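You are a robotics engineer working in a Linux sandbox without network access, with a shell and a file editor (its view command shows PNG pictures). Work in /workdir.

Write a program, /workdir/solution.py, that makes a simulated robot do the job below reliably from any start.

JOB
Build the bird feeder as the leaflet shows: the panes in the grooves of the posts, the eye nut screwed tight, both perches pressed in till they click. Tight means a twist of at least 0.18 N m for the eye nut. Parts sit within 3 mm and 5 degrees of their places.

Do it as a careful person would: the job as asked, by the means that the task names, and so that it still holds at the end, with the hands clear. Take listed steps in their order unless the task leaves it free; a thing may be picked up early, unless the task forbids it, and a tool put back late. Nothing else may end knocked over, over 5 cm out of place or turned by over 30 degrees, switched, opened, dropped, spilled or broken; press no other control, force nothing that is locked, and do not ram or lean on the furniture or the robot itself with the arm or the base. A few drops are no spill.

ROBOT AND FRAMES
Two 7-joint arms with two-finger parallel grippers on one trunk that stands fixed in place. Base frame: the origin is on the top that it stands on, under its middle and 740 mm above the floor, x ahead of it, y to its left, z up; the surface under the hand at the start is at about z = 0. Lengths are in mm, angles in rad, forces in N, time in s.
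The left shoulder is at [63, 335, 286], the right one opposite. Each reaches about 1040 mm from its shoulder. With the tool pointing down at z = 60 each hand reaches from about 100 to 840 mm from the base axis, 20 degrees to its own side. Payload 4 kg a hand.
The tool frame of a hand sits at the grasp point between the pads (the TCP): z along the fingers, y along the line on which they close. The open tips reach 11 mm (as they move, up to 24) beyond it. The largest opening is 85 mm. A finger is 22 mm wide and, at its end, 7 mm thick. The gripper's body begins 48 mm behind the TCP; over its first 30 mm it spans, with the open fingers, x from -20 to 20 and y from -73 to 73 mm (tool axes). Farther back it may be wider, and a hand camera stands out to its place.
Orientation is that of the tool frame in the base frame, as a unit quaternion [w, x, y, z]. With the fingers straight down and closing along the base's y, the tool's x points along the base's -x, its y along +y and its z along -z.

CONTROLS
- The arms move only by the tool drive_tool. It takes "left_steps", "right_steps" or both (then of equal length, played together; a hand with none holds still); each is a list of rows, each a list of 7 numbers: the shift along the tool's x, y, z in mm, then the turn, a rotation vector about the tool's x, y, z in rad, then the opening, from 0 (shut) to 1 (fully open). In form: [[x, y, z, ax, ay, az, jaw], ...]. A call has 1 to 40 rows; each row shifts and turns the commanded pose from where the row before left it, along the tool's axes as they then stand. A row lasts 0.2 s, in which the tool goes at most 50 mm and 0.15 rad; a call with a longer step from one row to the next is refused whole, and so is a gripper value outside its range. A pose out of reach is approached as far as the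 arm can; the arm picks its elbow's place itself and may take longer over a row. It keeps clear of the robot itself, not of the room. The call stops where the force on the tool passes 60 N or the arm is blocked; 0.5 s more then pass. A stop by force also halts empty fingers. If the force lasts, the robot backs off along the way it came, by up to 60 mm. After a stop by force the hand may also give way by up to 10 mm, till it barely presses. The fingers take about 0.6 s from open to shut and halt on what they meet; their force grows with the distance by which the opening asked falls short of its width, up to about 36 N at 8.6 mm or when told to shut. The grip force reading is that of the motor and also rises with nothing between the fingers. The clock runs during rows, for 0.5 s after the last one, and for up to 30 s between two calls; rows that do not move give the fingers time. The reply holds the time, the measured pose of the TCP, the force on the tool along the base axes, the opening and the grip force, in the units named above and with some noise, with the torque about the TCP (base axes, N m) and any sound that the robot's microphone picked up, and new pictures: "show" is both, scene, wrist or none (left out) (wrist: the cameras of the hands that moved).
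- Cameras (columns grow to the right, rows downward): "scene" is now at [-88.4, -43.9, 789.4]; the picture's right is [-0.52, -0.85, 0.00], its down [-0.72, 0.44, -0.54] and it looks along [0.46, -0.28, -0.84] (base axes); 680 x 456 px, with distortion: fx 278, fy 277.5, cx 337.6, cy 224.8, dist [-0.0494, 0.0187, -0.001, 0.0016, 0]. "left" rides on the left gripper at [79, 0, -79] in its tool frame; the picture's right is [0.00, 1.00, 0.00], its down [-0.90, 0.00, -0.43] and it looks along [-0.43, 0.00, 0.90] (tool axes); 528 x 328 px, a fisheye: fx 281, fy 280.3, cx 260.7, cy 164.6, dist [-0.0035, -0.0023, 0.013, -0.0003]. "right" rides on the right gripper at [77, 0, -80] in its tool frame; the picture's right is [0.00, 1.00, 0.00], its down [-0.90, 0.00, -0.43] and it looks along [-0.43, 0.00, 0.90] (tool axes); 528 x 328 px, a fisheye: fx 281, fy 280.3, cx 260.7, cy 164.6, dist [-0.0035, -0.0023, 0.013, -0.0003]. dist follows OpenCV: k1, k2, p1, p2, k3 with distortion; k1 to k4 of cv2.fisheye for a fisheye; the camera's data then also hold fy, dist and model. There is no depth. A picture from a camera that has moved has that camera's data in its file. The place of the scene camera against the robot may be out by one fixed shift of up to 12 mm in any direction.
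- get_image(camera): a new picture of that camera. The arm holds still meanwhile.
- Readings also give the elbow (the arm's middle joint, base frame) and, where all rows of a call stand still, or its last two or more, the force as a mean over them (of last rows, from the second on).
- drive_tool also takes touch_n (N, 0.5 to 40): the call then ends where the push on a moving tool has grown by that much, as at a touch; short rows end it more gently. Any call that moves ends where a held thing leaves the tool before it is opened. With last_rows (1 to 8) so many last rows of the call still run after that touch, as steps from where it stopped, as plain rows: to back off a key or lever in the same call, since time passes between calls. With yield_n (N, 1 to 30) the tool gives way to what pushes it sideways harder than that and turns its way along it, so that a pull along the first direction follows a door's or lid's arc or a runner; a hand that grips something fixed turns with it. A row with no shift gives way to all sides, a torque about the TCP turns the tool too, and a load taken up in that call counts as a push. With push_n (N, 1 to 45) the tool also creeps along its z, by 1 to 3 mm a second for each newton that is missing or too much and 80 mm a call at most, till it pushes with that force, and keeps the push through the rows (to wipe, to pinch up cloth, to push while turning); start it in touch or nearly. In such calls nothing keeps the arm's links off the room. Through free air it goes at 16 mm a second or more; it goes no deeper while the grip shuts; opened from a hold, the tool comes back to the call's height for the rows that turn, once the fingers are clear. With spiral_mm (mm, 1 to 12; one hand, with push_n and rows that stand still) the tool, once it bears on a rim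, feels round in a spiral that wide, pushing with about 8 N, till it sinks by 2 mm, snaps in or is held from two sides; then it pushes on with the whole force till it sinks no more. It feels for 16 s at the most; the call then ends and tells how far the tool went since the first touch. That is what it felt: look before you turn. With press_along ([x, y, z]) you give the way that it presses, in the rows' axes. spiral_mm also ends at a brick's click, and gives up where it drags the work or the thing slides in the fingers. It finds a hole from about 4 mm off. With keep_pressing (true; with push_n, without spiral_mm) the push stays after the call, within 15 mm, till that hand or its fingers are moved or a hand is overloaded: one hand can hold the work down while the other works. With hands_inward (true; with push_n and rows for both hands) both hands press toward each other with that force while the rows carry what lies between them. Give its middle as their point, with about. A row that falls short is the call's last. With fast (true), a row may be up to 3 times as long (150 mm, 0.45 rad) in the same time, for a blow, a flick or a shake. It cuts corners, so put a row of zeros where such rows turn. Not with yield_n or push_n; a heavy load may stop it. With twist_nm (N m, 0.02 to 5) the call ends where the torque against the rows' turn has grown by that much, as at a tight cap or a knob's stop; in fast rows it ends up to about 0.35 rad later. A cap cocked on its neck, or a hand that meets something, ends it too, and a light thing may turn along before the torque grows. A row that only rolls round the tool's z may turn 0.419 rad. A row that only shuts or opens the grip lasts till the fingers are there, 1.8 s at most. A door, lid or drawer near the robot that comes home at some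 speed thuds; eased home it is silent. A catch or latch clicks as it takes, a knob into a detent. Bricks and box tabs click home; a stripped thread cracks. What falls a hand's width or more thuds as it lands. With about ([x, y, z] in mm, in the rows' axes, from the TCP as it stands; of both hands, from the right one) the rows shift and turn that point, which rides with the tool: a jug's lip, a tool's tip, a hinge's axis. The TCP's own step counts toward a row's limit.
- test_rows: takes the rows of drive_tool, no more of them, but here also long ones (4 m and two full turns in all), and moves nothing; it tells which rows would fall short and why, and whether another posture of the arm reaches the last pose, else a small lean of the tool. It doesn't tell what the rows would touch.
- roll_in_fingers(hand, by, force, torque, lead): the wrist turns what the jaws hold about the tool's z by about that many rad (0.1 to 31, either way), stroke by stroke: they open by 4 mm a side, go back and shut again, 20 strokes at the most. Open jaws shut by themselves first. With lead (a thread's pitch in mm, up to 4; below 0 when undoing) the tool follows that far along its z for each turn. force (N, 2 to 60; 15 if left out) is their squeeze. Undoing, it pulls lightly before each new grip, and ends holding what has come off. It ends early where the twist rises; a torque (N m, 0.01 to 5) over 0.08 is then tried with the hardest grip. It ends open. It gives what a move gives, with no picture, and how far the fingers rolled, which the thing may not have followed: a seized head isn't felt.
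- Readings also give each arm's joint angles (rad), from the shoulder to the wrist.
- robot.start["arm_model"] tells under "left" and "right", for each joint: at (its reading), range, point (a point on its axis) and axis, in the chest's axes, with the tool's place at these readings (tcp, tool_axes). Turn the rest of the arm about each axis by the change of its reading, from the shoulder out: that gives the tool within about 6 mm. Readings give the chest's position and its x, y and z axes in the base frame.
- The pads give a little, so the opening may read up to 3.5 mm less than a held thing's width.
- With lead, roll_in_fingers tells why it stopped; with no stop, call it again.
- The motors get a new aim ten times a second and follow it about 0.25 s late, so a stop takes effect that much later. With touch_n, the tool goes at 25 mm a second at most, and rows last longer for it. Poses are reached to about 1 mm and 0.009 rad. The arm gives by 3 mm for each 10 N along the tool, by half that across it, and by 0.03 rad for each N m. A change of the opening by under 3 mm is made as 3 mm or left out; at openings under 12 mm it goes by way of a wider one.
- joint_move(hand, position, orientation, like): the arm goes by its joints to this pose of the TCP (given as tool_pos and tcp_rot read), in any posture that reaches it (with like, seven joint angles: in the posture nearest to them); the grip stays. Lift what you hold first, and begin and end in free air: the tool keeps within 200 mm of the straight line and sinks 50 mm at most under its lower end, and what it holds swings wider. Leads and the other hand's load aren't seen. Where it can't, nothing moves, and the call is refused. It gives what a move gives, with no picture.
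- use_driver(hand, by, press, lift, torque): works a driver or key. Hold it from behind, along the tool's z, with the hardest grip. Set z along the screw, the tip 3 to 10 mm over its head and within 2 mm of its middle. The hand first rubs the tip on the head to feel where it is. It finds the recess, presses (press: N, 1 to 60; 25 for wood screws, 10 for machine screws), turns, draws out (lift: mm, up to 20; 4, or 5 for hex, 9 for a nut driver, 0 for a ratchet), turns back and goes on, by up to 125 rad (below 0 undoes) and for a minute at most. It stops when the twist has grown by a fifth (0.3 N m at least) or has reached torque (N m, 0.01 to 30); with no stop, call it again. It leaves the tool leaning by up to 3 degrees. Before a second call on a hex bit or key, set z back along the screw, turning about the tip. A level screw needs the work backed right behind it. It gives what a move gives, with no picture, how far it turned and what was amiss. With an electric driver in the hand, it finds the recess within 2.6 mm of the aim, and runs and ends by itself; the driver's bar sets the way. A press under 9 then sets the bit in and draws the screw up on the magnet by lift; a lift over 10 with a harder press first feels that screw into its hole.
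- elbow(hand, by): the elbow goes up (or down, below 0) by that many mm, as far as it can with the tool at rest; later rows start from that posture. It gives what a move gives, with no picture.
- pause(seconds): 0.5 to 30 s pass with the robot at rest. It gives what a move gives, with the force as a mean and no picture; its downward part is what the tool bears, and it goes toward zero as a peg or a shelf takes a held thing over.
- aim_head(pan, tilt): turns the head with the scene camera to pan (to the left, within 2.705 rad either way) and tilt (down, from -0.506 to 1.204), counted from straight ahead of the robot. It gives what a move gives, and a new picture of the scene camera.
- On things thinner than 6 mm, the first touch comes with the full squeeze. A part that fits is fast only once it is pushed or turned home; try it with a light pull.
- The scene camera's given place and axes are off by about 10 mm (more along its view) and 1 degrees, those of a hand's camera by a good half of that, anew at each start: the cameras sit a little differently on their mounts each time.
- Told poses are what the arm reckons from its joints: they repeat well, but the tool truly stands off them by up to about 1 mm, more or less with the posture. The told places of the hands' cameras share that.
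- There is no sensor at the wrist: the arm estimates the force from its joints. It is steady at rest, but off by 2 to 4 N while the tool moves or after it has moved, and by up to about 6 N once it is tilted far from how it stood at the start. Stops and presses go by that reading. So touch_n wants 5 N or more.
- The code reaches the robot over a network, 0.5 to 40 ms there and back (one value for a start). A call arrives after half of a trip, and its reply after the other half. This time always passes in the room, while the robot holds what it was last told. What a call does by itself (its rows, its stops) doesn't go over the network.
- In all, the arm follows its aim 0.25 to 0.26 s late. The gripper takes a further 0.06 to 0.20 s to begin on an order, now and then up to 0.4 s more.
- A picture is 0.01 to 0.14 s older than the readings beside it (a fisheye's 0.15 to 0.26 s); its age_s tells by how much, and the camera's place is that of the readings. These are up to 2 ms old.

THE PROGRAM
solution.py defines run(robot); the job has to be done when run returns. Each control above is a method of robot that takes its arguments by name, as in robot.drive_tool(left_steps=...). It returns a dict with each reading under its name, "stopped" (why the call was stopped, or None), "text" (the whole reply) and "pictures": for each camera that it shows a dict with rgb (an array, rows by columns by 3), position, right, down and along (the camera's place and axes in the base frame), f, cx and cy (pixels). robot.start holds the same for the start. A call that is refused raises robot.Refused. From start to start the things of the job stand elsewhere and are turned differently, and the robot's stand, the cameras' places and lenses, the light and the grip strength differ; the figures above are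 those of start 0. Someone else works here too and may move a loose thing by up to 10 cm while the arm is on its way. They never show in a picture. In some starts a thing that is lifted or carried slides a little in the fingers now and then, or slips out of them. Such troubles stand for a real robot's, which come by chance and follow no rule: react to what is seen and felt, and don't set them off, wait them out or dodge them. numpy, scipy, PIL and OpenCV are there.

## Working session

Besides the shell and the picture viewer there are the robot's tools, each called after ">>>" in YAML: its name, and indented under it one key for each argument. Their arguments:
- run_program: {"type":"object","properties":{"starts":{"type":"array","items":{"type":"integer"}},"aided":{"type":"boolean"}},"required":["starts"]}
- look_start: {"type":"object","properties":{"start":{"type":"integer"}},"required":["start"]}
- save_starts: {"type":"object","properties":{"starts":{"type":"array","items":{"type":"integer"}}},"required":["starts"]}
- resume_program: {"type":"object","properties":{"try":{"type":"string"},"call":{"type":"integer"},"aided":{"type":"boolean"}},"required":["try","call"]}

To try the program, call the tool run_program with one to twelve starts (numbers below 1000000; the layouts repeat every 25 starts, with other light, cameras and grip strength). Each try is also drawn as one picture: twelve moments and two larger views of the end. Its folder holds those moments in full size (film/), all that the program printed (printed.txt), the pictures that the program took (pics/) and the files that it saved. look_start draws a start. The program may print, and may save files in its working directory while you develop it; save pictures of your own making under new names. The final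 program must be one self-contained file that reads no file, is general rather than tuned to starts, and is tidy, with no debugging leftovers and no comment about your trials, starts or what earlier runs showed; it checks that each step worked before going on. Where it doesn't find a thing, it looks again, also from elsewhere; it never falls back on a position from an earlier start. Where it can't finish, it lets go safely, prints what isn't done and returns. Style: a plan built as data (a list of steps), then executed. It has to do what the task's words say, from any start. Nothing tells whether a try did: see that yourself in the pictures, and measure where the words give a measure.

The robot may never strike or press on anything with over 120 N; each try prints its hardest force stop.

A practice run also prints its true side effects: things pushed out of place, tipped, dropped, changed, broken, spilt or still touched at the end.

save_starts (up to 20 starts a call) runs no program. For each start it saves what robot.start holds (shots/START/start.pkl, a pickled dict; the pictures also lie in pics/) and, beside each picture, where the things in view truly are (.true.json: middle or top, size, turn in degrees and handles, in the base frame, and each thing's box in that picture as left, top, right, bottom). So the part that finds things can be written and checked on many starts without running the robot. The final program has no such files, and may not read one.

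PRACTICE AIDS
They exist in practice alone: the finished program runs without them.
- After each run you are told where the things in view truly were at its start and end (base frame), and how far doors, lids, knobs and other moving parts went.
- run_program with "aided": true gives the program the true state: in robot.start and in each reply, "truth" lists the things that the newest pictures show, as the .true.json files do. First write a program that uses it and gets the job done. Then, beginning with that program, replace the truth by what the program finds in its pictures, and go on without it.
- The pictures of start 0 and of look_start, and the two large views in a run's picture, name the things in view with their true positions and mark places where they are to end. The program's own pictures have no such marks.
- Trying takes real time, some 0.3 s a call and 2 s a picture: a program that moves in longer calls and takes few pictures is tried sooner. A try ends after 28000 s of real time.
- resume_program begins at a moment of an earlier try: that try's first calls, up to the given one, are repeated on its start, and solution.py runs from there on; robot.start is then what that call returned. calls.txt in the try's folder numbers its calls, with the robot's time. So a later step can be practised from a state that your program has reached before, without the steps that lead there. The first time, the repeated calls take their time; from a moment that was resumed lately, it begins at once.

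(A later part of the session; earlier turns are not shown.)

```bash
cd /workdir && wc -l src/*.py && cat src/10_geometry.py src/20_parts.py src/25_kinds.py
```

```text
  225 src/10_geometry.py
  187 src/20_parts.py
   93 src/25_kinds.py
  279 src/30_vision.py
  154 src/35_search.py
  129 src/40_arm.py
  172 src/50_bench.py
  235 src/55_looking.py
  272 src/60_handling.py
  148 src/70_steps.py
   43 src/80_plan.py
 1937 total
"""Builds the bird feeder of the leaflet with the right arm, guided by its hand camera.

Lengths are in mm. A pose is a 4 x 4 matrix; angles given to helpers are in degrees.
"""
import itertools
from dataclasses import dataclass, replace

import cv2
import numpy as np
from scipy.optimize import least_squares
from scipy.spatial import ConvexHull, cKDTree
from scipy.spatial.transform import Rotation


# ---------------------------------------------------------------- poses

def shift(x=0.0, y=0.0, z=0.0):
    pose = np.eye(4)
    pose[:3, 3] = x, y, z
    return pose


def turn(axis, degrees):
    pose = np.eye(4)
    pose[:3, :3] = Rotation.from_euler(axis, degrees, degrees=True).as_matrix()
    return pose


def twist(step):
    """The pose of a shift (mm) and a rotation vector (rad)."""
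    pose = shift(*step[:3])
    pose[:3, :3] = cv2.Rodrigues(np.array(step[3:6], float))[0]
    return pose


def untwist(pose):
    return np.r_[pose[:3, 3], Rotation.from_matrix(pose[:3, :3]).as_rotvec()]


def inv(pose):
    out = np.eye(4)
    out[:3, :3] = pose[:3, :3].T
    out[:3, 3] = -pose[:3, 3] @ pose[:3, :3]
    return out


def apply(pose, points):
    return np.asarray(points, float) @ pose[:3, :3].T + pose[:3, 3]


def unit(vectors):
    return vectors / (np.linalg.norm(vectors, axis=-1, keepdims=True) + 1e-12)


def wrap(degrees, period=360.0):
    return (degrees + period / 2) % period - period / 2


def heading(vector):
    return np.degrees(np.arctan2(vector[1], vector[0]))


def angle_between(a, b):
    return np.degrees(np.arccos(np.clip(unit(a) @ unit(b), -1, 1)))


def blend(a, b, share):
    """The pose part of the way from a to b: straight in place, even in turn."""
    pose = a @ twist(np.r_[0, 0, 0, share * untwist(inv(a) @ b)[3:]])
    pose[:3, 3] = a[:3, 3] + share * (b[:3, 3] - a[:3, 3])
    return pose


def raised(pose, by):
    return shift(z=by) @ pose


def levelled(pose):
    """The pose set flat on the table."""
    return shift(*pose[:2, 3]) @ turn("z", heading(pose[:3, 0]))


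def some(rows, count):
    """So many of the rows, spread evenly."""
    return rows[np.unique(np.linspace(0, len(rows) - 1, count).astype(int))]


DOWN = turn("y", 180)
UP = np.array([0.0, 0.0, 1.0])
SIDES = (-1, 1)


# ---------------------------------------------------------------- shapes

def block(x, y, z):
    return np.array(list(itertools.product(x, y, z)), float)


def square(half, z):
    return np.array([(half, half, z), (-half, half, z), (-half, -half, z), (half, -half, z)], float)


def circle(radius, z, count=16):
    a = np.arange(count) * 2 * np.pi / count
    return np.c_[radius * np.cos(a), radius * np.sin(a), np.full(count, float(z))]


class Shape:
    """Convex solids, which hide and collide, and marks: points on lines that show in a picture.

    A mark with a radius lies on the middle line of a round bar and stands for one side of its outline.
    The skin is points on the solids, the core is points inside them.
    """

    def __init__(self, colours=(), spacing=3.0):
        self.colours, self.spacing = colours, spacing
        self.solids, self.balls = [], []
        self.skin, self.core = np.zeros((0, 3)), np.zeros((0, 3))
        self.low, self.high = np.zeros(3), np.zeros(3)
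        self.marks = np.zeros((0, 9))

    def solid(self, *corners, skin=7.0):
        corners = np.vstack(corners)
        hull = ConvexHull(corners)
        _, first = np.unique(hull.equations.round(4), axis=0, return_index=True)
        self.solids.append(hull.equations[first])
        middle = (corners.min(0) + corners.max(0)) / 2
        self.balls.append((middle, np.linalg.norm(corners - middle, axis=1).max()))
        points = []
        for a, b, c in corners[hull.simplices]:
            n = int(max(map(np.linalg.norm, (a - b, b - c, c - a))) / skin) + 1
            i, j = np.triu_indices(n + 1)
            points.append(a + np.outer(i, b - a) / n + np.outer(j - i, c - a) / n)
        points = np.vstack([corners] + points)
        _, first = np.unique(np.round(points / (0.8 * skin)), axis=0, return_index=True)
        self.skin = np.vstack([self.skin, corners, points[first]])
        self.core = np.vstack([self.core, middle + 0.7 * (points[first] - middle)])
        self.low, self.high = self.skin.min(0), self.skin.max(0)
        return self

    def _mark(self, points, tangents, radii, taper=0.0):
        for side in SIDES if np.any(radii) else (0,):
            label = self.marks[-1, 8] + 1 if len(self.marks) else 0
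            ones = np.ones((len(points), 1))
            rows = np.c_[points, ones * tangents, side * radii * ones[:, 0], ones * (taper, label)]
            self.marks = np.vstack([self.marks, rows])
        return self

    def line(self, a, b, radius=0.0, taper=0.0):
        a, b = np.array(a, float), np.array(b, float)
        length = np.linalg.norm(b - a)
        n = int(np.clip(length / self.spacing + 0.3, 1, 12 + length / (3 * self.spacing)))
        margin = min(0.5, 1.2 / length)
        shares = margin + (1 - 2 * margin) * (np.arange(n) + 0.5) / n
        return self._mark(a + np.outer(shares, b - a), unit(b - a), radius - taper * length * shares, taper)

    def loop(self, corners):
        for a, b in zip(corners, np.roll(corners, -1, axis=0)):
            self.line(a, b)
        return self

    def ring(self, radius, pose, thickness=0.0, count=24):
        points = circle(radius, 0, count)
        return self._mark(apply(pose, points), unit(np.cross(UP, points)) @ pose[:3, :3].T, thickness)

    def prism(self, low, high):
        """A solid between two outlines, with all its edges marked."""
        self.solid(low, high).loop(low).loop(high)
        for a, b in zip(low, high):
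            self.line(a, b)
        return self

    def box(self, x, y, z):
        corners = block(x, y, z)
        return self.prism(corners[[0, 2, 6, 4]], corners[[1, 3, 7, 5]])

    def add(self, other, pose):
        """Takes in a shape that stands at a pose in this one's frame."""
        self.colours = list({*self.colours, *other.colours})
        self.skin, self.core = np.vstack([self.skin, apply(pose, other.skin)]), np.vstack([self.core, apply(pose, other.core)])
        self.low, self.high = self.skin.min(0), self.skin.max(0)
        self.solids += [planes @ inv(pose) for planes in other.solids]
        self.balls += [(apply(pose, middle), radius) for middle, radius in other.balls]
        points, tangents, rest = np.split(other.marks, [3, 6], axis=1)
        labels = (0, 0, self.marks[:, 8].max(initial=-1) + 1)
        self.marks = np.vstack([self.marks, np.c_[apply(pose, points), tangents @ pose[:3, :3].T, rest + labels]])
        return self

    def distance(self, points, within=40.0):
        """How far the nearest of the points is from the solids; it never tells too much."""
        best = within
        for planes, (middle, radius) in zip(self.solids, self.balls):
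            near = points[np.sum((points - middle) ** 2, axis=1) < (radius + max(best, 0)) ** 2]
            if len(near):
                best = min(best, (near @ planes[:, :3].T + planes[:, 3]).max(1).min())
        return best

    def gap(self, other, pose, within=40.0):
        """The room between this shape and another one that stands at a pose in its frame."""
        for a, b, where in ((self, other, pose), (other, self, inv(pose))):
            points = apply(where, b.skin)
            points = points[np.all((points > a.low - abs(within)) & (points < a.high + abs(within)), axis=1)]
            if not len(points):
                break
            within = a.distance(points, within)
        return within

    def cast(self, eye, ways, grow=0.0):
        """How far rays from the eye go till they meet the solids, grown by so much, and the face that they meet."""
        depth, face = np.full(len(ways), np.inf), np.zeros(len(ways), int)
        for number, (planes, (middle, radius)) in enumerate(zip(self.solids, self.balls)):
            along = ways @ (middle - eye)
            near = np.flatnonzero(np.sum((middle - eye) ** 2) - along ** 2 < (radius + 2 * abs(grow)) ** 2)
            if len(near):
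                rate = ways[near] @ planes[:, :3].T
                rate[np.abs(rate) < 1e-9] = 1e-9
                cut = (grow - planes[:, :3] @ eye - planes[:, 3]) / rate
                entries = np.where(rate < 0, cut, 0)
                enter = entries.max(1)
                hit = (0 < enter) & (enter < np.where(rate > 0, cut, np.inf).min(1).clip(None, depth[near]))
                depth[near[hit]], face[near[hit]] = enter[hit], 100 * number + entries[hit].argmax(1)
        return depth, face

    def hides(self, eye, points, grow):
        return self.cast(eye, unit(points - eye), grow)[0] < np.linalg.norm(points - eye, axis=1)


# ---------------------------------------------------------------- the kit

DECK, RAIL_TOP, WALL_TOP, ROD_TOP, ROD_RADIUS = 18.0, 33.0, 30.0, 201.0, 3.0
SOCKET_AT, SOCKET_HALF = 46.0, 6.0
NOTCH_AT, NOTCH_HALF, NOTCH_FLOOR, RAIL_AT = 108.0, 5.3, 22.0, 70.0
POST_LENGTH, POST_HALF, TENON, TENON_HALF = 131.0, 8.95, 16.0, 5.7
GROOVE_HALF, GROOVE_DEPTH, SILL = 2.0, 4.0, 12.0
PANE_HALF, PANE_HEIGHT, PANE_THICK, BEVEL = 40.5, 100.0, 3.0, 2.0
CONE_RADIUS, CONE_RIM, CONE_SKIRT, CONE_HEIGHT, NECK_RADIUS, BORE = 29.9, 3.0, 22.0, 40.0, 8.8, 4.2
ROOF_HALF, ROOF_RIM, ROOF_EAVE, RIM_OUT, RIM_IN = 82.0, 6.0, 12.0, 61.8, 57.5
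KNOB_FOOT, KNOB_HALF, ROOF_HEIGHT = 46.0, 17.0, 68.0
NUT_RADIUS, NUT_BASE, NUT_NECK, EYE_AT, EYE_RADIUS, EYE_WIRE = 9.8, 8.2, 14.0, 25.1, 10.8, 2.6
PERCH_HALF, PERCH_RADIUS = 82.0, 5.0
BOARD_X, BOARD_Y, BOARD_TOP = 149.7, 134.6, 8.0
RACK_AT, RACK_HALF, RACK_LONG, RACK_TOP, RACK_PITCH = 105.0, 16.0, 119.8, 25.8, 65.0
SLOTS_NEAR, SLOTS_FAR, SLOTS_APART, SLOT_HALF, BAR_HALF, BAR_OUT, BAR_TOP = -100.0, 0.0, 62.0, 2.2, 35.0, 10.1, 23.8

# A colour is red and blue against green, as logarithms counted from those of the table, and their scatter.
TABLE_WOOD, RED_WOOD, PALE_WOOD = (0.0, 0.0, 0.04), (0.155, 0.09, 0.075), (-0.14, 0.11, 0.05)
CREAM, GREEN, BRASS = (-0.27, 0.33, 0.04), (-0.71, 0.16, 0.12), (-0.09, -0.26, 0.12)
GLASS, GLASS_OVER_WOOD = (-0.38, 0.37, 0.1), (-0.09, 0.26, 0.06)


def floor_shape():
    """The rod stands on the origin; the rails run along x."""
    shape = Shape([RED_WOOD], 4.0)
    inner, outer = NOTCH_AT - NOTCH_HALF, NOTCH_AT + NOTCH_HALF
    shape.solid(block((-75, 75), (-65, 65), (0, DECK)), skin=12)
    shape.solid(circle(ROD_RADIUS, DECK, 8), circle(ROD_RADIUS, ROD_TOP, 8), skin=4)
    shape.line((0, 0, ROD_TOP - 20), (0, 0, ROD_TOP - 2), ROD_RADIUS)
    for side in SIDES:
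        y = (side * (RAIL_AT - 5), side * (RAIL_AT + 5))
        shape.solid(block((-122, 122), y, (0, NOTCH_FLOOR)))
        shape.solid(block((side * 75, side * 83), (-65, 65), (0, WALL_TOP)))
        for x in ((-122, -outer), (-inner, inner), (outer, 122)):
            shape.solid(block(x, y, (NOTCH_FLOOR - 1, RAIL_TOP)))
            shape.loop(block(x, y, (RAIL_TOP,))[[0, 1, 3, 2]])
        for x in (75, 83):
            shape.line((side * x, -62, WALL_TOP), (side * x, 62, WALL_TOP))
        for other in SIDES:
            shape.loop(square(SOCKET_HALF, DECK) + (side * SOCKET_AT, other * SOCKET_AT, 0))
    return shape


def post_shape():
    """The foot of the tenon is the origin; the grooves face +x and +y."""
    shape = Shape([RED_WOOD], 3.0)
    h, g, deep, sill = POST_HALF, GROOVE_HALF, POST_HALF - GROOVE_DEPTH, TENON + SILL
    shape.solid(square(h, TENON), square(h, POST_LENGTH)).solid(square(4, 0), square(TENON_HALF, 3), square(TENON_HALF, TENON + 1))
    outline = [(-h, -h), (h, -h), (h, -g), (deep, -g), (deep, g), (h, g),
               (h, h), (g, h), (g, deep), (-g, deep), (-g, h), (-h, h)]
    shape.loop(np.array([(x, y, POST_LENGTH) for x, y in outline])).loop(square(h, TENON)).loop(square(TENON_HALF, 3))
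    for x, y in outline:
        if h in (abs(x), abs(y)):
            shape.line((x, y, TENON if abs(x) == abs(y) else sill), (x, y, POST_LENGTH))
    return shape.line((h, -g, sill), (h, g, sill)).line((-g, h, sill), (g, h, sill))


def pane_shape():
    """The middle of the bevelled lower edge is the origin; y is across the glass."""
    shape = Shape([GLASS, GLASS_OVER_WOOD], 4.0)
    w, t = PANE_HALF, PANE_THICK / 2
    foot = block((BEVEL - w, w - BEVEL), (-0.5, 0.5), (0,))
    shape.solid(foot, block((-w, w), (-t, t), (BEVEL, PANE_HEIGHT))).loop(foot[[0, 1, 3, 2]])
    shape.loop(block((-w, w), (-t, t), (PANE_HEIGHT,))[[0, 1, 3, 2]])
    for x, y in itertools.product(SIDES, SIDES):
        shape.line((x * w, y * t, BEVEL), (x * w, y * t, PANE_HEIGHT))
    return shape


def cone_shape():
    shape = Shape([GREEN], 2.5)
    shape.solid(circle(CONE_RADIUS, 0), circle(CONE_RADIUS, CONE_RIM), circle(NECK_RADIUS, CONE_SKIRT))
    shape.solid(circle(NECK_RADIUS, CONE_SKIRT - 1), circle(NECK_RADIUS, CONE_HEIGHT))
    shape.ring(CONE_RADIUS, shift(), count=48).ring(CONE_RADIUS, shift(z=CONE_RIM), count=48)
    shape.ring(NECK_RADIUS, shift(z=CONE_SKIRT)).ring(NECK_RADIUS - 0.5, shift(z=CONE_HEIGHT))
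    shape.line((0, 0, CONE_RIM), (0, 0, CONE_SKIRT), CONE_RADIUS, (CONE_RADIUS - NECK_RADIUS) / (CONE_SKIRT - CONE_RIM))
    return shape.line((0, 0, CONE_SKIRT), (0, 0, CONE_HEIGHT), NECK_RADIUS).ring(BORE, shift(z=CONE_HEIGHT), count=16)


def roof_shape():
    """A rim under the eaves goes round the posts."""
    shape = Shape([GREEN], 5.0)
    under, eave, foot = square(ROOF_HALF, ROOF_RIM), square(ROOF_HALF, ROOF_EAVE), square(KNOB_HALF, KNOB_FOOT)
    shape.solid(under, eave, foot).solid(square(RIM_OUT, 0), square(RIM_OUT, ROOF_RIM + 1), skin=12)
    shape.loop(under).loop(eave).loop(square(RIM_OUT, 0)).loop(square(RIM_IN, 0))
    shape.prism(foot, square(KNOB_HALF, ROOF_HEIGHT - 2)).ring(3.4, shift(z=ROOF_HEIGHT), count=12)
    for a, b in zip(eave, foot):
        shape.line(a, b)
    return shape


def nut_shape():
    """The eye stands in the plane of x and z."""
    shape = Shape([BRASS], 2.0)
    shape.solid(circle(NUT_RADIUS, 0), circle(NUT_RADIUS, NUT_BASE), circle(6, NUT_NECK))
    eye = shift(z=EYE_AT) @ turn("x", 90)
    middles = apply(eye, circle(EYE_RADIUS, 0, 8))
    for a, b in zip(middles, np.roll(middles, 1, axis=0)):
        bead = block((-1, 1), (-2.2, 2.2), (-1, 1))
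        shape.solid(a + bead, b + bead)
    shape.ring(EYE_RADIUS, eye, EYE_WIRE, 32).ring(NUT_RADIUS, shift()).ring(NUT_RADIUS, shift(z=NUT_BASE))
    return shape.line((0, 0, 0), (0, 0, NUT_BASE), NUT_RADIUS)


def board_shape(*colours):
    corners = block((-BOARD_X, BOARD_X), (-BOARD_Y, BOARD_Y), (0, BOARD_TOP))
    return Shape(colours, 5.0).solid(corners, skin=18).loop(corners[[1, 3, 7, 5]])


def stand_on(shape, x, y, top):
    """Adds a block to a board, with the edges of its top marked."""
    corners = block(x, y, (BOARD_TOP - 1, top))
    return shape.solid(corners).loop(corners[[1, 3, 7, 5]])


def rack_holes():
    return [(RACK_AT, RACK_PITCH * k) for k in (-1.5, -0.5, 0.5, 1.5)]


def pane_slots():
    return list(itertools.product((SLOTS_NEAR, SLOTS_FAR), (-SLOTS_APART, SLOTS_APART)))


def rack_shape():
    """The board with the rack of posts and the slots for the panes."""
    shape = stand_on(board_shape(CREAM, PALE_WOOD), (RACK_AT - RACK_HALF, RACK_AT + RACK_HALF), (-RACK_LONG, RACK_LONG), RACK_TOP)
    for x, y in rack_holes():
        shape.loop(square(SOCKET_HALF, RACK_TOP) + (x, y, 0))
    for (x, y), side in itertools.product(pane_slots(), SIDES):
        stand_on(shape, (x + side * SLOT_HALF, x + side * BAR_OUT), (y - BAR_HALF, y + BAR_HALF), BAR_TOP)
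    return shape


def perch_shape():
    """It lies along x, about the origin."""
    shape = Shape([PALE_WOOD], 3.0)
    ends = [shift(x=side * PERCH_HALF) @ turn("y", 90) for side in SIDES]
    shape.solid(*(apply(end, circle(PERCH_RADIUS, 0, 12)) for end in ends), skin=5)
    for end in ends:
        shape.ring(PERCH_RADIUS, end, count=14)
    return shape.line((-PERCH_HALF, 0, 0), (PERCH_HALF, 0, 0), PERCH_RADIUS)


def fingertip(gap):
    """How far the tips reach beyond the grasp point at this opening."""
    return np.sqrt(57.2 ** 2 - (gap / 2 - 4.9) ** 2) - 32.4


def hand_shape(gap):
    """The gripper with its camera and the wrist, in the tool frame."""
    shape = Shape()
    half, tip = gap / 2, fingertip(gap)
    knuckle = (62 + 0.3 * gap - 0.0027 * gap ** 2, -64 - 0.27 * gap)
    for s in SIDES:
        shape.solid(block((-11, 11), (s * half, s * (half + 7)), (tip - 38, tip)), skin=4)
        shape.solid(block((-8, 8), (s * (half + 6), s * (half + 13.5)), (tip - 42, tip - 7)), skin=4)
        heel = [(half + 1, tip - 39), (half + 27, tip - 42), (half + 32, tip - 47)]
        shape.solid([(x, s * y, z) for x in (-14, 14) for y, z in
                     heel + [knuckle, (knuckle[0] - 4, knuckle[1] - 7), (34, -93), (8, -76)]])
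        shape.solid([(x, s * y, z) for x in (-20, 20) for y, z in
                     [(half + 1, tip - 41), (half + 15, tip - 43), (20, -80), (7, -76)]])
    shape.solid(block((-20, 20), (-25, 25), (-48,)), block((-20, 20), (-42, 42), (-80, -102)))
    shape.solid(circle(39, -100, 12), circle(47, -190, 12), circle(47, -340, 12), skin=11)
    shape.solid([(x, y, z) for y in (-16, 16) for x, z in ((68, -94), (90, -83), (99, -104), (77, -115))])
    shape.solid([(x, y, z) for y in (-7, 7) for x, z in ((36, -118), (36, -126), (72, -103), (74, -110))])
    shape.solid(block((35, 74), (-47, 47), (-140, -167)), skin=10)
    return shape.solid(block((-62, -36), (-20, 20), (-83, -118)), skin=10)


FLOOR, POST, PANE = floor_shape(), post_shape(), pane_shape()
CONE, ROOF, NUT, PERCH = cone_shape(), roof_shape(), nut_shape(), perch_shape()
RACK, BOARD = rack_shape(), board_shape(CREAM)

# Room that is kept for the leaflet on its stand, and for the basket and the tray beside it.
FURNITURE = Shape([CREAM, TABLE_WOOD]).solid(block((120, 185), (-540, 20), (0, 275)), block((358,), (-540, 20), (0,)), skin=25)
FURNITURE.solid(block((120, 415), (-845, -657), (0, 100)), skin=25).solid(block((130, 425), (250, 380), (0, 48)), skin=25)
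HANDS = {}


def hand(gap):
    gap = int(np.clip(round(gap / 2) * 2, 0, 86))
    if gap not in HANDS:
        HANDS[gap] = hand_shape(gap)
    return HANDS[gap]


# ---------------------------------------------------------------- how each part is held and where it belongs

def spins(count, axis="z"):
    return [turn(axis, 360 * k / count) for k in range(count)]


def upended(height):
    return shift(z=height) @ turn("y", 180)


@dataclass(eq=False)
class Grip:
    pose: np.ndarray        # of the tool, on the part
    width: float            # between the pads
    opening: float          # of the fingers on their way in and out
    feel: bool = False      # the fingertips go down till they touch what the part lies on


def hold(place, yaw=0.0, lean=0.0, reach=0.0):
    """The tool's pose on a part. It leans towards its camera, and the place lies so far beyond the TCP."""
    return shift(*place) @ turn("z", yaw) @ turn("y", -lean) @ DOWN @ shift(z=-reach)


def reach_for(width, depth, slant):
    """The reach at which slanting fingers end so far under a place."""
    slant = np.radians(slant)
    return fingertip(width) - (depth - 11 * abs(np.sin(slant))) / np.cos(slant)


def lying_grips(heights, yaws, leans, width, opening, depth, feel=False):
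    """Grips for a part that lies on its side."""
    return [Grip(hold((0, 0, z), yaw, lean, reach_for(width, depth, 90 - abs(lean))), width, opening, feel)
            for lean in leans for z in heights for yaw in yaws]


@dataclass(eq=False)
class Kind:
    name: str
    shape: Shape
    turns: list             # turns that leave it as it was
    tells: tuple = (1, 1, 1)  # the axes about which a turn of it shows
    twins: list = ()        # turns that leave it nearly as it was
    lies: list = ()         # ways in which it can come to rest
    grips: list = ()        # the best first; a thing with none is not lifted
    spare_grips: list = ()  # these only serve to stand it up again
    seats: list = ()        # poses in the floor's frame
    seat_turns: list = ()   # if given, it is set in only in these of its turns
    play: tuple = (2.5, 2.5, 2.5, 4, 4, 4)  # how far off a seat it may be, along and about its own axes
    entry: float = 0.0      # how far above its seat it begins to engage
    slides: float = 0.0     # from how far above its seat it slides home by itself
    slender: bool = False   # the hand's own camera does not show well enough how it is held


QUARTERS, UPRIGHT, PRONE = (180, 270, 0, 90), np.eye(4), turn("x", 90)
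ROOF_AT, NUT_AT = 127.0, 197.0

FLOORS = Kind("floor", FLOOR, spins(2))
RACKS = Kind("board with the rack", RACK, spins(1), twins=spins(2)[1:])
BOARDS = Kind("plain board", BOARD, spins(2))
CONES = Kind(
    "seed cone", CONE, spins(24), tells=(1, 1, 0), lies=[UPRIGHT, turn("x", 118), turn("x", 118)],
    grips=[Grip(hold((0, 0, 39.5), lean=45, reach=12), 2 * NECK_RADIUS, 34)]
    + lying_grips([33], [0], (-70, -85, -100, 70, 85, 100), 2 * NECK_RADIUS, 30, 6),
    seats=[shift(z=DECK)], play=(2.5, 2.5, 2.5, 4, 4, 180), entry=ROD_TOP - DECK, slides=120)
POSTS = Kind(
    "post", POST, spins(1), twins=spins(4)[1:] + [upended(POST_LENGTH) @ spin for spin in spins(4)], lies=[PRONE],
    grips=[Grip(hold((0, 0, 123), yaw), 2 * POST_HALF, 34) for yaw in QUARTERS]
    + lying_grips((116, 96, 76), QUARTERS, (45, 60, -45, -60, 75, -75, 90), 2 * POST_HALF, 28, 6.5),
    seats=[spin @ shift(-SOCKET_AT, -SOCKET_AT, DECK - TENON) for spin in spins(4)], entry=TENON, slender=True)
PANES = Kind(
    "pane", PANE, spins(2), twins=[upended(PANE_HEIGHT)], lies=[PRONE],
    grips=[Grip(hold((x, 0, 110)), PANE_THICK, 22) for x in (-22, 22)]
    + lying_grips((86, 66), [90], (60, -60, 75, -75, 45, -45, 90, -90), 2 * PANE_HALF, 85, 0.5, feel=True),
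    seats=[spin @ shift(0, -SOCKET_AT, DECK + SILL) for spin in spins(4)], entry=POST_LENGTH - TENON - SILL,
    slides=65, slender=True)
ROOFS = Kind(
    "roof", ROOF, spins(4), lies=[UPRIGHT],
    grips=[Grip(hold((0, 0, 72)), 2 * KNOB_HALF, 52)],
    seats=[shift(z=ROOF_AT)], seat_turns=spins(2), entry=ROD_TOP - ROOF_AT)
NUTS = Kind(
    "eye nut", NUT, spins(2), lies=[UPRIGHT, turn("x", 105), turn("y", 82)],
    grips=[Grip(hold((0, 0, 40)), 2 * EYE_WIRE, 38)],
    spare_grips=lying_grips([EYE_AT], [0], (50, -50, 65, -65), 2 * EYE_WIRE, 20, 9)
    + lying_grips([EYE_AT], [90], (60, -60, 75, -75), 2 * (EYE_RADIUS + EYE_WIRE), 38, 2, feel=True),
    seats=[shift(z=NUT_AT) @ turn("z", 120)], seat_turns=spins(1), play=(2.5, 2.5, 5.5, 6, 6, 180), entry=ROD_TOP - NUT_AT)
PERCHES = Kind(
    "perch", PERCH, [a @ b for a in spins(2) for b in spins(24, "x")], tells=(0, 1, 1), lies=[UPRIGHT],
    grips=[Grip(hold((x, 0, 0), lean=lean, reach=reach_for(2 * PERCH_RADIUS, depth, lean)), 2 * PERCH_RADIUS, 20)
           for lean in (0, 42, -42, 55, -55, 30, -30) for x in (0, 15, -15, 30, -30) for depth in (7, 3)],
    seats=[spin @ shift(NOTCH_AT, 0, NOTCH_FLOOR + PERCH_RADIUS) @ turn("z", 90) for spin in spins(2)],
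    play=(1.8, 2.5, 2.5, 180, 4, 4), entry=11.0, slides=6.0)
```

```bash
cd /workdir && cat src/30_vision.py src/35_search.py
```

```text
# ---------------------------------------------------------------- pictures

def tones_of(rgb):
    return np.log((rgb[..., ::2] + 4.0) / (rgb[..., 1:2] + 4.0))


def likeness(tones, colours):
    """How likely these tones are on a thing of these colours."""
    return sum(np.exp(-0.5 * np.sum((tones - (red, blue)) ** 2, axis=-1) / scatter ** 2) / scatter ** 2
               for red, blue, scatter in colours)


def table_tone(pictures):
    """The tone of the wooden table in some pictures, which tells the camera's colour cast."""
    tones = np.vstack([tones_of(cv2.GaussianBlur(picture["rgb"], (0, 0), 1.5)[::3, ::3]).reshape(-1, 2)
                       for picture in pictures])
    tone = np.array([0.33, -0.52])
    for scatter in np.linspace(0.07, 0.03, 12):
        tone = np.average(tones, 0, likeness(tones, [(*tone, scatter)]) + 1e-12)
    return tone


class View:
    """A picture of a hand's fisheye camera. The mount holds the error of the camera's told place."""

    def __init__(self, picture, tool, gap, mount, cast):
        self.rgb = np.asarray(picture["rgb"], np.float32)
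        self.smooth = cv2.GaussianBlur(self.rgb, (0, 0), 0.6)
        self.tones = tones_of(cv2.GaussianBlur(self.rgb, (0, 0), 0.9)) - cast
        self.tones[self.smooth[..., :2].min(2) > 246] = CREAM[:2]   # only the boards are pale enough to burn out
        self.told = shift(*picture["position"])
        axes = np.array([picture[key] for key in ("right", "down", "along")]).T
        self.told[:3, :3] = Rotation.from_matrix(axes).as_matrix()
        self.focal = np.array([picture["f"], picture["fy"]])
        self.centre = np.array([picture["cx"], picture["cy"]])
        self.lens = np.array(picture["dist"])
        self.size = np.array(self.rgb.shape[1::-1])
        self.tool, self.gap, self.mount = tool, gap, mount

    @property
    def camera(self):
        return self.told @ twist(self.mount)

    def _spread(self, angle):
        k, a = self.lens, angle ** 2
        return 1 + a * (k[0] + a * (k[1] + a * (k[2] + a * k[3])))

    def project(self, points, camera=None):
        local = apply(inv(self.camera if camera is None else camera), points)
        off = np.hypot(local[..., 0], local[..., 1]) + 1e-9
        angle = np.arctan2(off, local[..., 2])
        return local[..., :2] * (angle * self._spread(angle) / off)[..., None] * self.focal + self.centre

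    def rays(self, pixels):
        flat = (np.asarray(pixels, float) - self.centre) / self.focal
        seen = np.linalg.norm(flat, axis=-1) + 1e-9
        angle = seen
        for _ in range(6):
            angle = seen / self._spread(angle)
        local = np.concatenate([flat * (np.sin(angle) / seen)[..., None], np.cos(angle)[..., None]], axis=-1)
        return local @ self.camera[:3, :3].T

    def inside(self, pixels, margin=4):
        return np.all((pixels > margin) & (pixels < self.size - 1 - margin), axis=-1)

    def hidden(self, points, others):
        eye = self.camera[:3, 3]
        out = np.zeros(len(points), bool)
        for shape, pose, grow in [(fingers(self.gap), self.tool, 1.0)] + [(*other, 0.5) for other in others]:
            back = inv(pose)
            out |= shape.hides(apply(back, eye), apply(back, points), grow)
        return out

    def compare(self, pixels, shape, others):
        """For some pixels: how far off the known things are, which of their faces shows, and how much
        rather (0 to 1) the colour is that of the shape than theirs."""
        rays, eye = self.rays(pixels), self.camera[:3, 3]
        columns, rows = pixels.round().astype(int).T
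        tones = self.tones[rows, columns]
        depth, face, theirs = np.full(len(rays), 1e4), np.full(len(rays), -1), likeness(tones, [TABLE_WOOD])
        for number, (other, pose) in enumerate([(fingers(self.gap), self.tool), *others]):
            far, faces = other.cast(apply(inv(pose), eye), rays @ pose[:3, :3])
            front = far < depth
            depth[front], face[front] = far[front], faces[front] + 10000 * number
            theirs[front] = likeness(tones[front], other.colours)
        its = likeness(tones, shape.colours)
        return depth, face, its / (its + theirs + 3.0)

    def colouring(self, shape, pose, others):
        """How well the colours bear a shape out, at each point of its core that this picture shows."""
        points = apply(pose, some(shape.core, 150))
        pixels = self.project(points)
        points, pixels = points[self.inside(pixels)], pixels[self.inside(pixels)]
        depth, _, colour = self.compare(pixels, shape, others)
        return colour[np.linalg.norm(points - self.camera[:3, 3], axis=1) < depth]

    def outline(self, shape, pose, others=()):
        """The marks of a shape that this picture shows: their places on it, pixels, normals and labels."""
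        eye = apply(inv(pose), self.camera[:3, 3])
        points, tangents, radii, tapers, labels = np.split(shape.marks, [3, 6, 7, 8], axis=1)
        ahead = np.sum((eye - points) * tangents, axis=1, keepdims=True)
        sight = eye - points - ahead * tangents
        lean = (np.abs(radii) - tapers * ahead) / (np.linalg.norm(sight, axis=1, keepdims=True) + 1e-9)
        outward = np.sign(radii) * unit(np.cross(tangents, sight)) * np.sqrt((1 - lean ** 2).clip(0)) + unit(sight) * lean
        points, tangents = points + np.abs(radii) * outward, unit(tangents - tapers * outward)
        pixels = self.project(apply(pose, points))
        run = self.project(apply(pose, points + 0.1 * tangents)) - pixels
        scale = 0.1 * self.focal[0] / np.linalg.norm(points - eye, axis=1)
        keep = self.inside(pixels) & (np.linalg.norm(run, axis=1) > 0.12 * scale) & (np.abs(lean[:, 0]) < 1)
        keep[keep] = ~shape.hides(eye, points[keep], -0.12)
        keep[keep] = ~self.hidden(apply(pose, points[keep]), others)
        return points[keep], pixels[keep], unit(run[keep])[:, ::-1] * (1, -1), labels[keep, 0]

    def slopes(self, pixels, normals, reach):
        """How fast the colour changes along the normals, at half-pixel steps: the steps, slopes and their peaks."""
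        steps = np.arange(-reach - 1.0, reach + 1.01, 0.5)
        line = pixels[:, None] + steps[:, None] * normals[:, None]
        sideways = normals[:, None, ::-1] * (1, -1)
        colours = sum(cv2.remap(self.smooth, (line + side * sideways).astype(np.float32), None, cv2.INTER_CUBIC,
                                borderMode=cv2.BORDER_REPLICATE) for side in (-1, 0, 1)) / 3
        slope = np.linalg.norm(colours[:, 2:] - colours[:, :-2], axis=2)
        return steps[2:-2], slope, (slope[:, 1:-1] >= slope[:, :-2]) & (slope[:, 1:-1] > slope[:, 2:])

    def edges(self, pixels, normals, reach):
        """How far along its normal the likeliest edge lies from each pixel, and how clear it is (0 to 1)."""
        steps, slope, peaks = self.slopes(pixels, normals, reach)
        merit = np.sqrt(slope[:, 1:-1]) * peaks * np.exp(-0.5 * (steps / (0.7 * reach)) ** 2)
        rows, best = np.arange(len(pixels)), merit.argmax(1)
        a, b, c = (slope[rows, best + k] for k in range(3))
        offset = steps[best] + 0.25 * ((c - a) / np.maximum(2 * b - a - c, 1e-6)).clip(-1, 1)
        return offset, clearness(b) * (merit.max(1) > 0)


def clearness(slope):
    return ((slope - 3.0) / 12.0).clip(0, 1)


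FINGERS = {}


def fingers(gap):
    """The part of the hand that its own camera sees."""
    whole = hand(gap)
    if whole not in FINGERS:
        FINGERS[whole] = Shape()
        FINGERS[whole].solids, FINGERS[whole].balls = whole.solids[:9], whole.balls[:9]
    return FINGERS[whole]


def crowding(pixels, normals, labels):
    """For each mark, the distance across to the nearest other line that runs beside it."""
    room = np.full(len(pixels), 9.0)
    i, j = cKDTree(pixels).query_pairs(12.0, output_type="ndarray").T
    beside = (labels[i] != labels[j]) & (np.abs(np.sum(normals[i] * normals[j], axis=1)) > 0.95)
    i, j = i[beside], j[beside]
    across = np.abs(np.sum((pixels[i] - pixels[j]) * normals[i], axis=1))
    apart = across > 0.15
    np.minimum.at(room, np.r_[i[apart], j[apart]], np.r_[across[apart], across[apart]])
    return room


def weights_of(pixels, normals, labels):
    """Marks count for less on a long line, and where another line runs close beside them."""
    apart = ((crowding(pixels, normals, labels) - 1.0) / 2.5).clip(0.3, 1)
    return apart * (1 + np.bincount(labels.astype(int))[labels.astype(int)] / 6.0) ** -0.5


def match(view, shape, pose, others, reach):
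    """Pairs the marks of a shape with edges in a picture: points, edge pixels, normals, weights and hits."""
    points, pixels, normals, labels = view.outline(shape, pose, others)
    if not len(points):
        return points, pixels, normals, np.zeros(0), np.zeros(0)
    offset, clear = view.edges(pixels, normals, reach)
    return (points, pixels + offset[:, None] * normals, normals, clear * weights_of(pixels, normals, labels),
            (np.abs(offset) < 1.0) * (clear > 0.15))


SCATTER = np.random.default_rng(0).standard_normal((1500, 6)) * np.linspace(0, 1.3, 1500)[:, None] ** 0.3


def sweep(shape, pivot, rest, views, slack, others, reach=24):
    """The step about the pivot that lays the most marks on edges, found by trying many at once."""
    rates, profiles = [], []
    for view in views:
        points, pixels, normals, labels = view.outline(shape, pivot @ rest, others)
        if len(points):
            moved = [view.project(apply(pivot @ twist(step) @ rest, points)) for step in np.diag(slack / 50)]
            rates.append(50 * np.sum((np.array(moved) - pixels) * normals, axis=2))
            _, slope, peaks = view.slopes(pixels, normals, reach)
            profiles.append(np.sqrt(slope[:, 1:-1].clip(4, 60) - 4) / 6 * peaks * weights_of(pixels, normals, labels)[:, None])
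    if not rates:
        return np.zeros(6)
    rates, profiles = np.hstack(rates), np.vstack(profiles).astype(np.float32)
    rows = np.arange(len(profiles))
    best = np.zeros((1, 6))
    for spread, blur, keep in ((1.0, 3.0, 6), (0.3, 2.0, 3), (0.1, 1.4, 1)):
        soft = cv2.filter2D(profiles, -1, np.exp(-0.5 * (np.arange(-8, 9) / blur) ** 2)[None]).clip(None, profiles.max())
        soft -= soft.mean(1, keepdims=True)
        soft[:, [0, -1]] = 0
        trials = np.vstack([best, np.resize(best, SCATTER.shape) + spread * SCATTER])
        columns = (2 * (trials @ rates + reach)).round().clip(0, 4 * reach).astype(int)
        merit = soft[rows, columns].sum(1) - 0.15 * np.sum(trials ** 2, axis=1)
        best = trials[np.argsort(-merit)[:keep]]
    return best[0] * slack


def solve(residuals, start, slack, softness):
    """Robust least squares about zero; slack is how far each unknown may be expected from it."""
    x = start.copy()
    for _ in range(3):
        r = residuals(x)
        steps = np.diag(slack.clip(None, 1.0) * 1e-3)
        jacobian = np.array([(residuals(x + step)[0] - r[0]) / step.sum() for step in steps]).T
        weight = r[1] ** 2 / (1 + (r[0] / softness) ** 2) / 0.4 ** 2
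        normal = jacobian.T @ (jacobian * weight[:, None]) + np.diag(slack ** -2.0)
        x = x - np.linalg.solve(normal, jacobian.T @ (weight * r[0]) + x / slack ** 2)
    return x


def spread(slack):
    return np.r_[slack[:3], np.radians(slack[3:])] + 1e-4


def misses(pairs, pose, mount=None):
    """How far the marks of a shape at this pose lie from the edges that they were paired with, and their weights."""
    offs = [np.sum((view.project(apply(pose, points), None if mount is None else view.told @ twist(mount)) - edges)
                   * normals, axis=1) for view, points, edges, normals, _, _ in pairs]
    return np.concatenate(offs), np.concatenate([pair[4] for pair in pairs])


def share_found(pairs):
    found = np.concatenate([pair[5] for pair in pairs])
    return found.sum() / max(len(found), 12)


def fit(shape, pose, views, slack, others=(), pivot=None):
    """Refines a pose on the edges in some pictures; returns it and the share of its marks that were found.

    The slack (mm, then degrees) holds along the axes of the pivot, a pose that is the shape's own if left out.
    """
    pivot = pose if pivot is None else pivot
    rest, slack = inv(pivot) @ pose, spread(slack)
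    step = sweep(shape, pivot, rest, views, slack, others)
    for reach in (2.5, 1.5, 1.5):
        pairs = [(view, *match(view, shape, pivot @ twist(step) @ rest, others, reach)) for view in views]
        step = solve(lambda x: misses(pairs, pivot @ twist(x) @ rest), step, slack, 0.3 * reach)
    return pivot @ twist(step) @ rest, share_found(pairs)


def fit_mount(shape, pose, views, slack, others, seen):
    """As fit, but it also mends the mount that the views share, in place. Each view has seen the shape at some pose."""
    mount = views[0].mount
    seen = [fit(shape, where, [view], (2, 2, 3, 0.5, 0.5, 1), others)[0] for view, where in zip(views, seen)]
    step, slack = np.r_[np.zeros(6), mount], np.r_[spread(slack), 8, 8, 8, 0.012, 0.012, 0.012]
    for reach, softness in ((1.5, 8.0), (3.0, 1.0), (2.0, 0.6), (1.5, 0.45)):
        pairs = [(view, *match(view, shape, where, others, reach)) for view, where in zip(views, seen)]
        step = solve(lambda x: misses(pairs, pose @ twist(x), x[6:]), step, slack, softness)
        mount[:] = step[6:]
        seen = [pose @ twist(step)] * len(views)
    return seen[0], share_found(pairs)


def colour_share(shape, pose, views, others):
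    """About 1 where the colours show the shape, 0.5 where it is of a colour with what is behind it, 0 where not."""
    colours = np.concatenate([view.colouring(shape, pose, others) for view in views])
    return colours.sum() / max(len(colours), 5)


def support(shape, pose, views, others):
    """How much more of a shape's outline is seen than is missing."""
    total = 0.0
    for view in views:
        _, pixels, normals, labels = view.outline(shape, pose, others)
        if len(pixels):
            offset, clear = view.edges(pixels, normals, 1.5)
            total += np.sum((np.sqrt(clear) * np.exp(-offset ** 2) - 0.5) * weights_of(pixels, normals, labels))
    return total


# ---------------------------------------------------------------- searching for a thing

CHANCE = np.random.default_rng(1)
BEARINGS, UNSEEN = 8, 0.3
LEVELS = (0.0, BOARD_TOP, BOARD_TOP, DECK)
CLIMB = ((9, 5, 150), (7, 5, 100), (5, 3, 80), (4, 3, 60), (3, 3, 40), (2.5, 1, 36), (2, 1, 30), (1.2, 1, 30))


def on_table(points):
    return np.all((points > (335, -780, -1)) & (points < (725, 380, 260)), axis=-1)


class Chart:
    """Half-size maps of what a picture holds beside the known things: a shape's colour, and edges by bearing."""

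    def __init__(self, view, shape, others):
        self.view, self.shape = view, shape
        grid = np.stack(np.meshgrid(*(np.arange(0, size - 1, 2.0) for size in view.size)), axis=-1)
        maps = view.compare(grid.reshape(-1, 2), shape, others)
        self.depth, face, self.colour = (np.float32(each).reshape(grid.shape[:2]) for each in maps)
        known = cv2.morphologyEx(face, cv2.MORPH_GRADIENT, np.ones((3, 3))) > 0
        dx, dy = (cv2.Sobel(view.smooth, -1, *order, scale=1 / 8) for order in ((1, 0), (0, 1)))
        slopes = [np.linalg.norm(dy * np.cos(a) - dx * np.sin(a), axis=2) for a in np.arange(BEARINGS) * np.pi / BEARINGS]
        edges = [clearness(slopes[k] - 1.5 * slopes[k - BEARINGS // 2]) for k in range(BEARINGS)]
        edges = [cv2.resize(edge, known.shape[::-1], interpolation=cv2.INTER_AREA) * ~known for edge in edges]
        self.edges = {width: np.array([np.maximum(cv2.GaussianBlur(cv2.dilate(edge, np.ones((width, width))), (0, 0), 0.4 * width),
                                                  UNSEEN * known) for edge in edges]) for width in (5, 3, 1)}

    def cells(self, points):
        """The pixels of some points, their rows and columns in the maps, and whether the picture shows them."""
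        pixels = self.view.project(points)
        columns, rows = np.moveaxis((pixels / 2).round().clip(0, self.view.size // 2 - 1).astype(int), -1, 0)
        far = np.linalg.norm(points - self.view.camera[:3, 3], axis=-1)
        return pixels, rows, columns, self.view.inside(pixels) & (far < self.depth[rows, columns] + 4)

    def colour_at(self, points):
        _, rows, columns, shown = self.cells(points)
        return np.where(shown, self.colour[rows, columns], UNSEEN)

    def colour_merit(self, turns, places):
        return self.colour_at(some(self.shape.core, 10) @ turns.transpose(0, 2, 1) + places[:, None]).mean(1)

    def edge_merit(self, turns, places, width):
        marks = some(self.shape.marks, 24 if width > 1 else 60)
        points, tangents = (marks[:, k:k + 3] @ turns.transpose(0, 2, 1) for k in (0, 3))
        points += places[:, None]
        points += marks[:, 6:7] * unit(np.cross(tangents, self.view.camera[:3, 3] - points))
        pixels, rows, columns, shown = self.cells(points)
        run = self.view.project(points + tangents) - pixels
        bearings = (np.arctan2(run[..., 1], run[..., 0]) * BEARINGS / np.pi).round().astype(int) % BEARINGS
        return np.where(shown, self.edges[width][bearings, rows, columns], 0.6 * UNSEEN).mean(1)


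def scattered(kind, seeds, count, tumbled):
    """Random poses that each cover one of the seeds: at rest on a level, or also slanting and higher up."""
    shape = kind.shape
    slant = CHANCE.normal(size=(count, 3)) * (1, 1, 0) * CHANCE.choice((0, 0.15, 0.5), (count, 1)) * tumbled
    turns = Rotation.from_euler("z", CHANCE.uniform(0, 2 * np.pi, (count, 1))) * Rotation.from_rotvec(slant)
    turns = turns.as_matrix() @ CHANCE.choice(kind.lies if tumbled else [np.eye(4)], count)[:, :3, :3]
    places = CHANCE.choice(seeds, count) - np.einsum("nij,nj->ni", turns, CHANCE.choice(shape.core, count))
    resting = -(turns[:, 2] @ shape.skin[ConvexHull(shape.skin).vertices].T).min(1)
    resting += CHANCE.choice(LEVELS, count) * bool(kind.grips)
    places[:, 2] = np.where(CHANCE.random(count) < 0.25 * tumbled, np.maximum(places[:, 2], resting), resting)
    return turns, places


def climb(charts, kind, turns, places, tumbled):
    """Shakes each pose about, less and less, and keeps what suits the pictures better."""
    middle, size = (kind.shape.low + kind.shape.high) / 2, np.linalg.norm(kind.shape.high - kind.shape.low)
    freedom = np.array([1, 1, bool(kind.grips), tumbled, tumbled, 1]) / np.repeat([1, 0.4 * size], 3)
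    for stride, width, keep in CLIMB:
        steps = CHANCE.normal(size=(len(turns), 30, 6)) * freedom * stride * np.linspace(0, 1.5, 30)[:, None]
        middles = (places + turns @ middle)[:, None] + steps[..., :3]
        turns = Rotation.from_rotvec(steps[..., 3:].reshape(-1, 3)).as_matrix() @ turns.repeat(30, axis=0)
        places = middles.reshape(-1, 3) - turns @ middle
        merits = sum(chart.edge_merit(turns, places, width) + 0.6 * chart.colour_merit(turns, places) for chart in charts)
        best = merits.reshape(-1, 30).argmax(1) + 30 * np.arange(len(steps))
        best = best[np.argsort(-merits[best])[:keep]]
        turns, places = turns[best], places[best]
    return [np.vstack([np.c_[axes, place], (0, 0, 0, 1)]) for axes, place in zip(turns, places)]


def guesses(kind, views, others, middle, radius, tumbled):
    """Rough poses near a place where the pictures may show a thing of this kind, the likeliest first."""
    charts = [Chart(view, kind.shape, others) for view in views]
    seeds = CHANCE.uniform(-1, 1, (250000, 3)) * (radius, radius, 0) + (*middle[:2], 0)
    seeds[:, 2] = CHANCE.exponential(35 if tumbled else 20, len(seeds))
    seeds = seeds[on_table(seeds)]
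    colours = np.prod([chart.colour_at(seeds) for chart in charts], axis=0) ** (1 / len(charts))
    odds = (colours - UNSEEN - 0.03).clip(1e-4) ** 2
    turns, places = scattered(kind, CHANCE.choice(seeds, 3000, p=odds / odds.sum()), 180000 if tumbled else 45000, tumbled)
    merits = sum(chart.colour_merit(turns, places) for chart in charts)
    best = np.argsort(-merits)[:len(merits) // 3]
    turns, places, merits = turns[best], places[best], merits[best]
    merits = 0.6 * merits + sum(chart.edge_merit(turns, places, 5) for chart in charts)
    best = np.argsort(-merits)[:240]
    poses = []
    for pose in climb(charts, kind, turns[best], places[best], tumbled):
        if len(poses) < 5 and all(apart(kind, pose, other) > 5 for other in poses):
            poses.append(pose)
            yield pose


def apart(kind, a, b):
    """How far two poses of a thing are from each other, at its farthest point."""
    points = some(kind.shape.skin, 30)
    return min(np.linalg.norm(apply(a @ spin, points) - apply(b, points), axis=1).max() for spin in kind.turns)


SURE, QUITE_SURE = 0.55, 0.7


def sureness(shape, pose, share, views, others):
    """How well both edges and colours bear a fitted pose out (0 to 1). Glass has faint edges but a telling colour."""
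    colour = colour_share(shape, pose, views, others)
    return min(share * min(colour / 0.36, 1.0) + 0.35 * max(colour - 0.45, 0) * (shape is PANE), 1.0)


def rests(shape, pose, others):
    """Whether a pose is on the table, on a board with its rests, or against something."""
    lowest = apply(pose, shape.skin)[:, 2].min()
    return lowest > -6 and (lowest < 20 or any(shape.gap(other, inv(pose) @ where, 4.0) < 4 for other, where in others))


def clashes(shape, pose, others):
    return any(other.distance(apply(inv(where) @ pose, shape.core), 0.0) < -2.5 for other, where in others)


def recognise(kind, poses, views, slack, others, guessed=False, margin=0.0):
    """Fits a thing near each of some poses, and then as its twins; returns the best pose and how sure it is.

    The slack is across and up (mm), then in tilt (degrees). A guessed pose may not reach into other things.
    A twin has to suit the pictures better by the margin.
    """
    shape = kind.shape
    middle, size = (shape.low + shape.high) / 2, np.linalg.norm((shape.high - shape.low)[:2])

    def refined(pose, across, up, tilt):
        spin = np.clip(np.degrees(2 * across / size), 3, 20) if pose[2, 2] > 0.9 else 3
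        pivot = shift(*apply(pose, middle))
        pose, share = fit(shape, pose, views, (across, across, up, tilt, tilt, spin), others, pivot)
        possible = on_table(apply(pose, middle)) and rests(shape, pose, others) and not (guessed and clashes(shape, pose, others))
        return pose, sureness(shape, pose, share, views, others) * possible

    best = max((refined(pose, *slack) for pose in poses), key=lambda each: each[1], default=(None, 0.0))
    if kind.twins and best[1] > 0.6 * SURE:
        found = [best] + [refined(best[0] @ twin, min(slack[0], 1.5), *slack[1:])
                          for twin in [UPRIGHT, *kind.twins] if (best[0] @ twin)[2, 2] > -0.7]
        merits = [support(shape, pose, views, others) + margin * (number < 2) - 100 * (pose[2, 2] < -0.7)
                  for number, (pose, _) in enumerate(found)]
        best = found[np.argmax(merits)]
    return best
```

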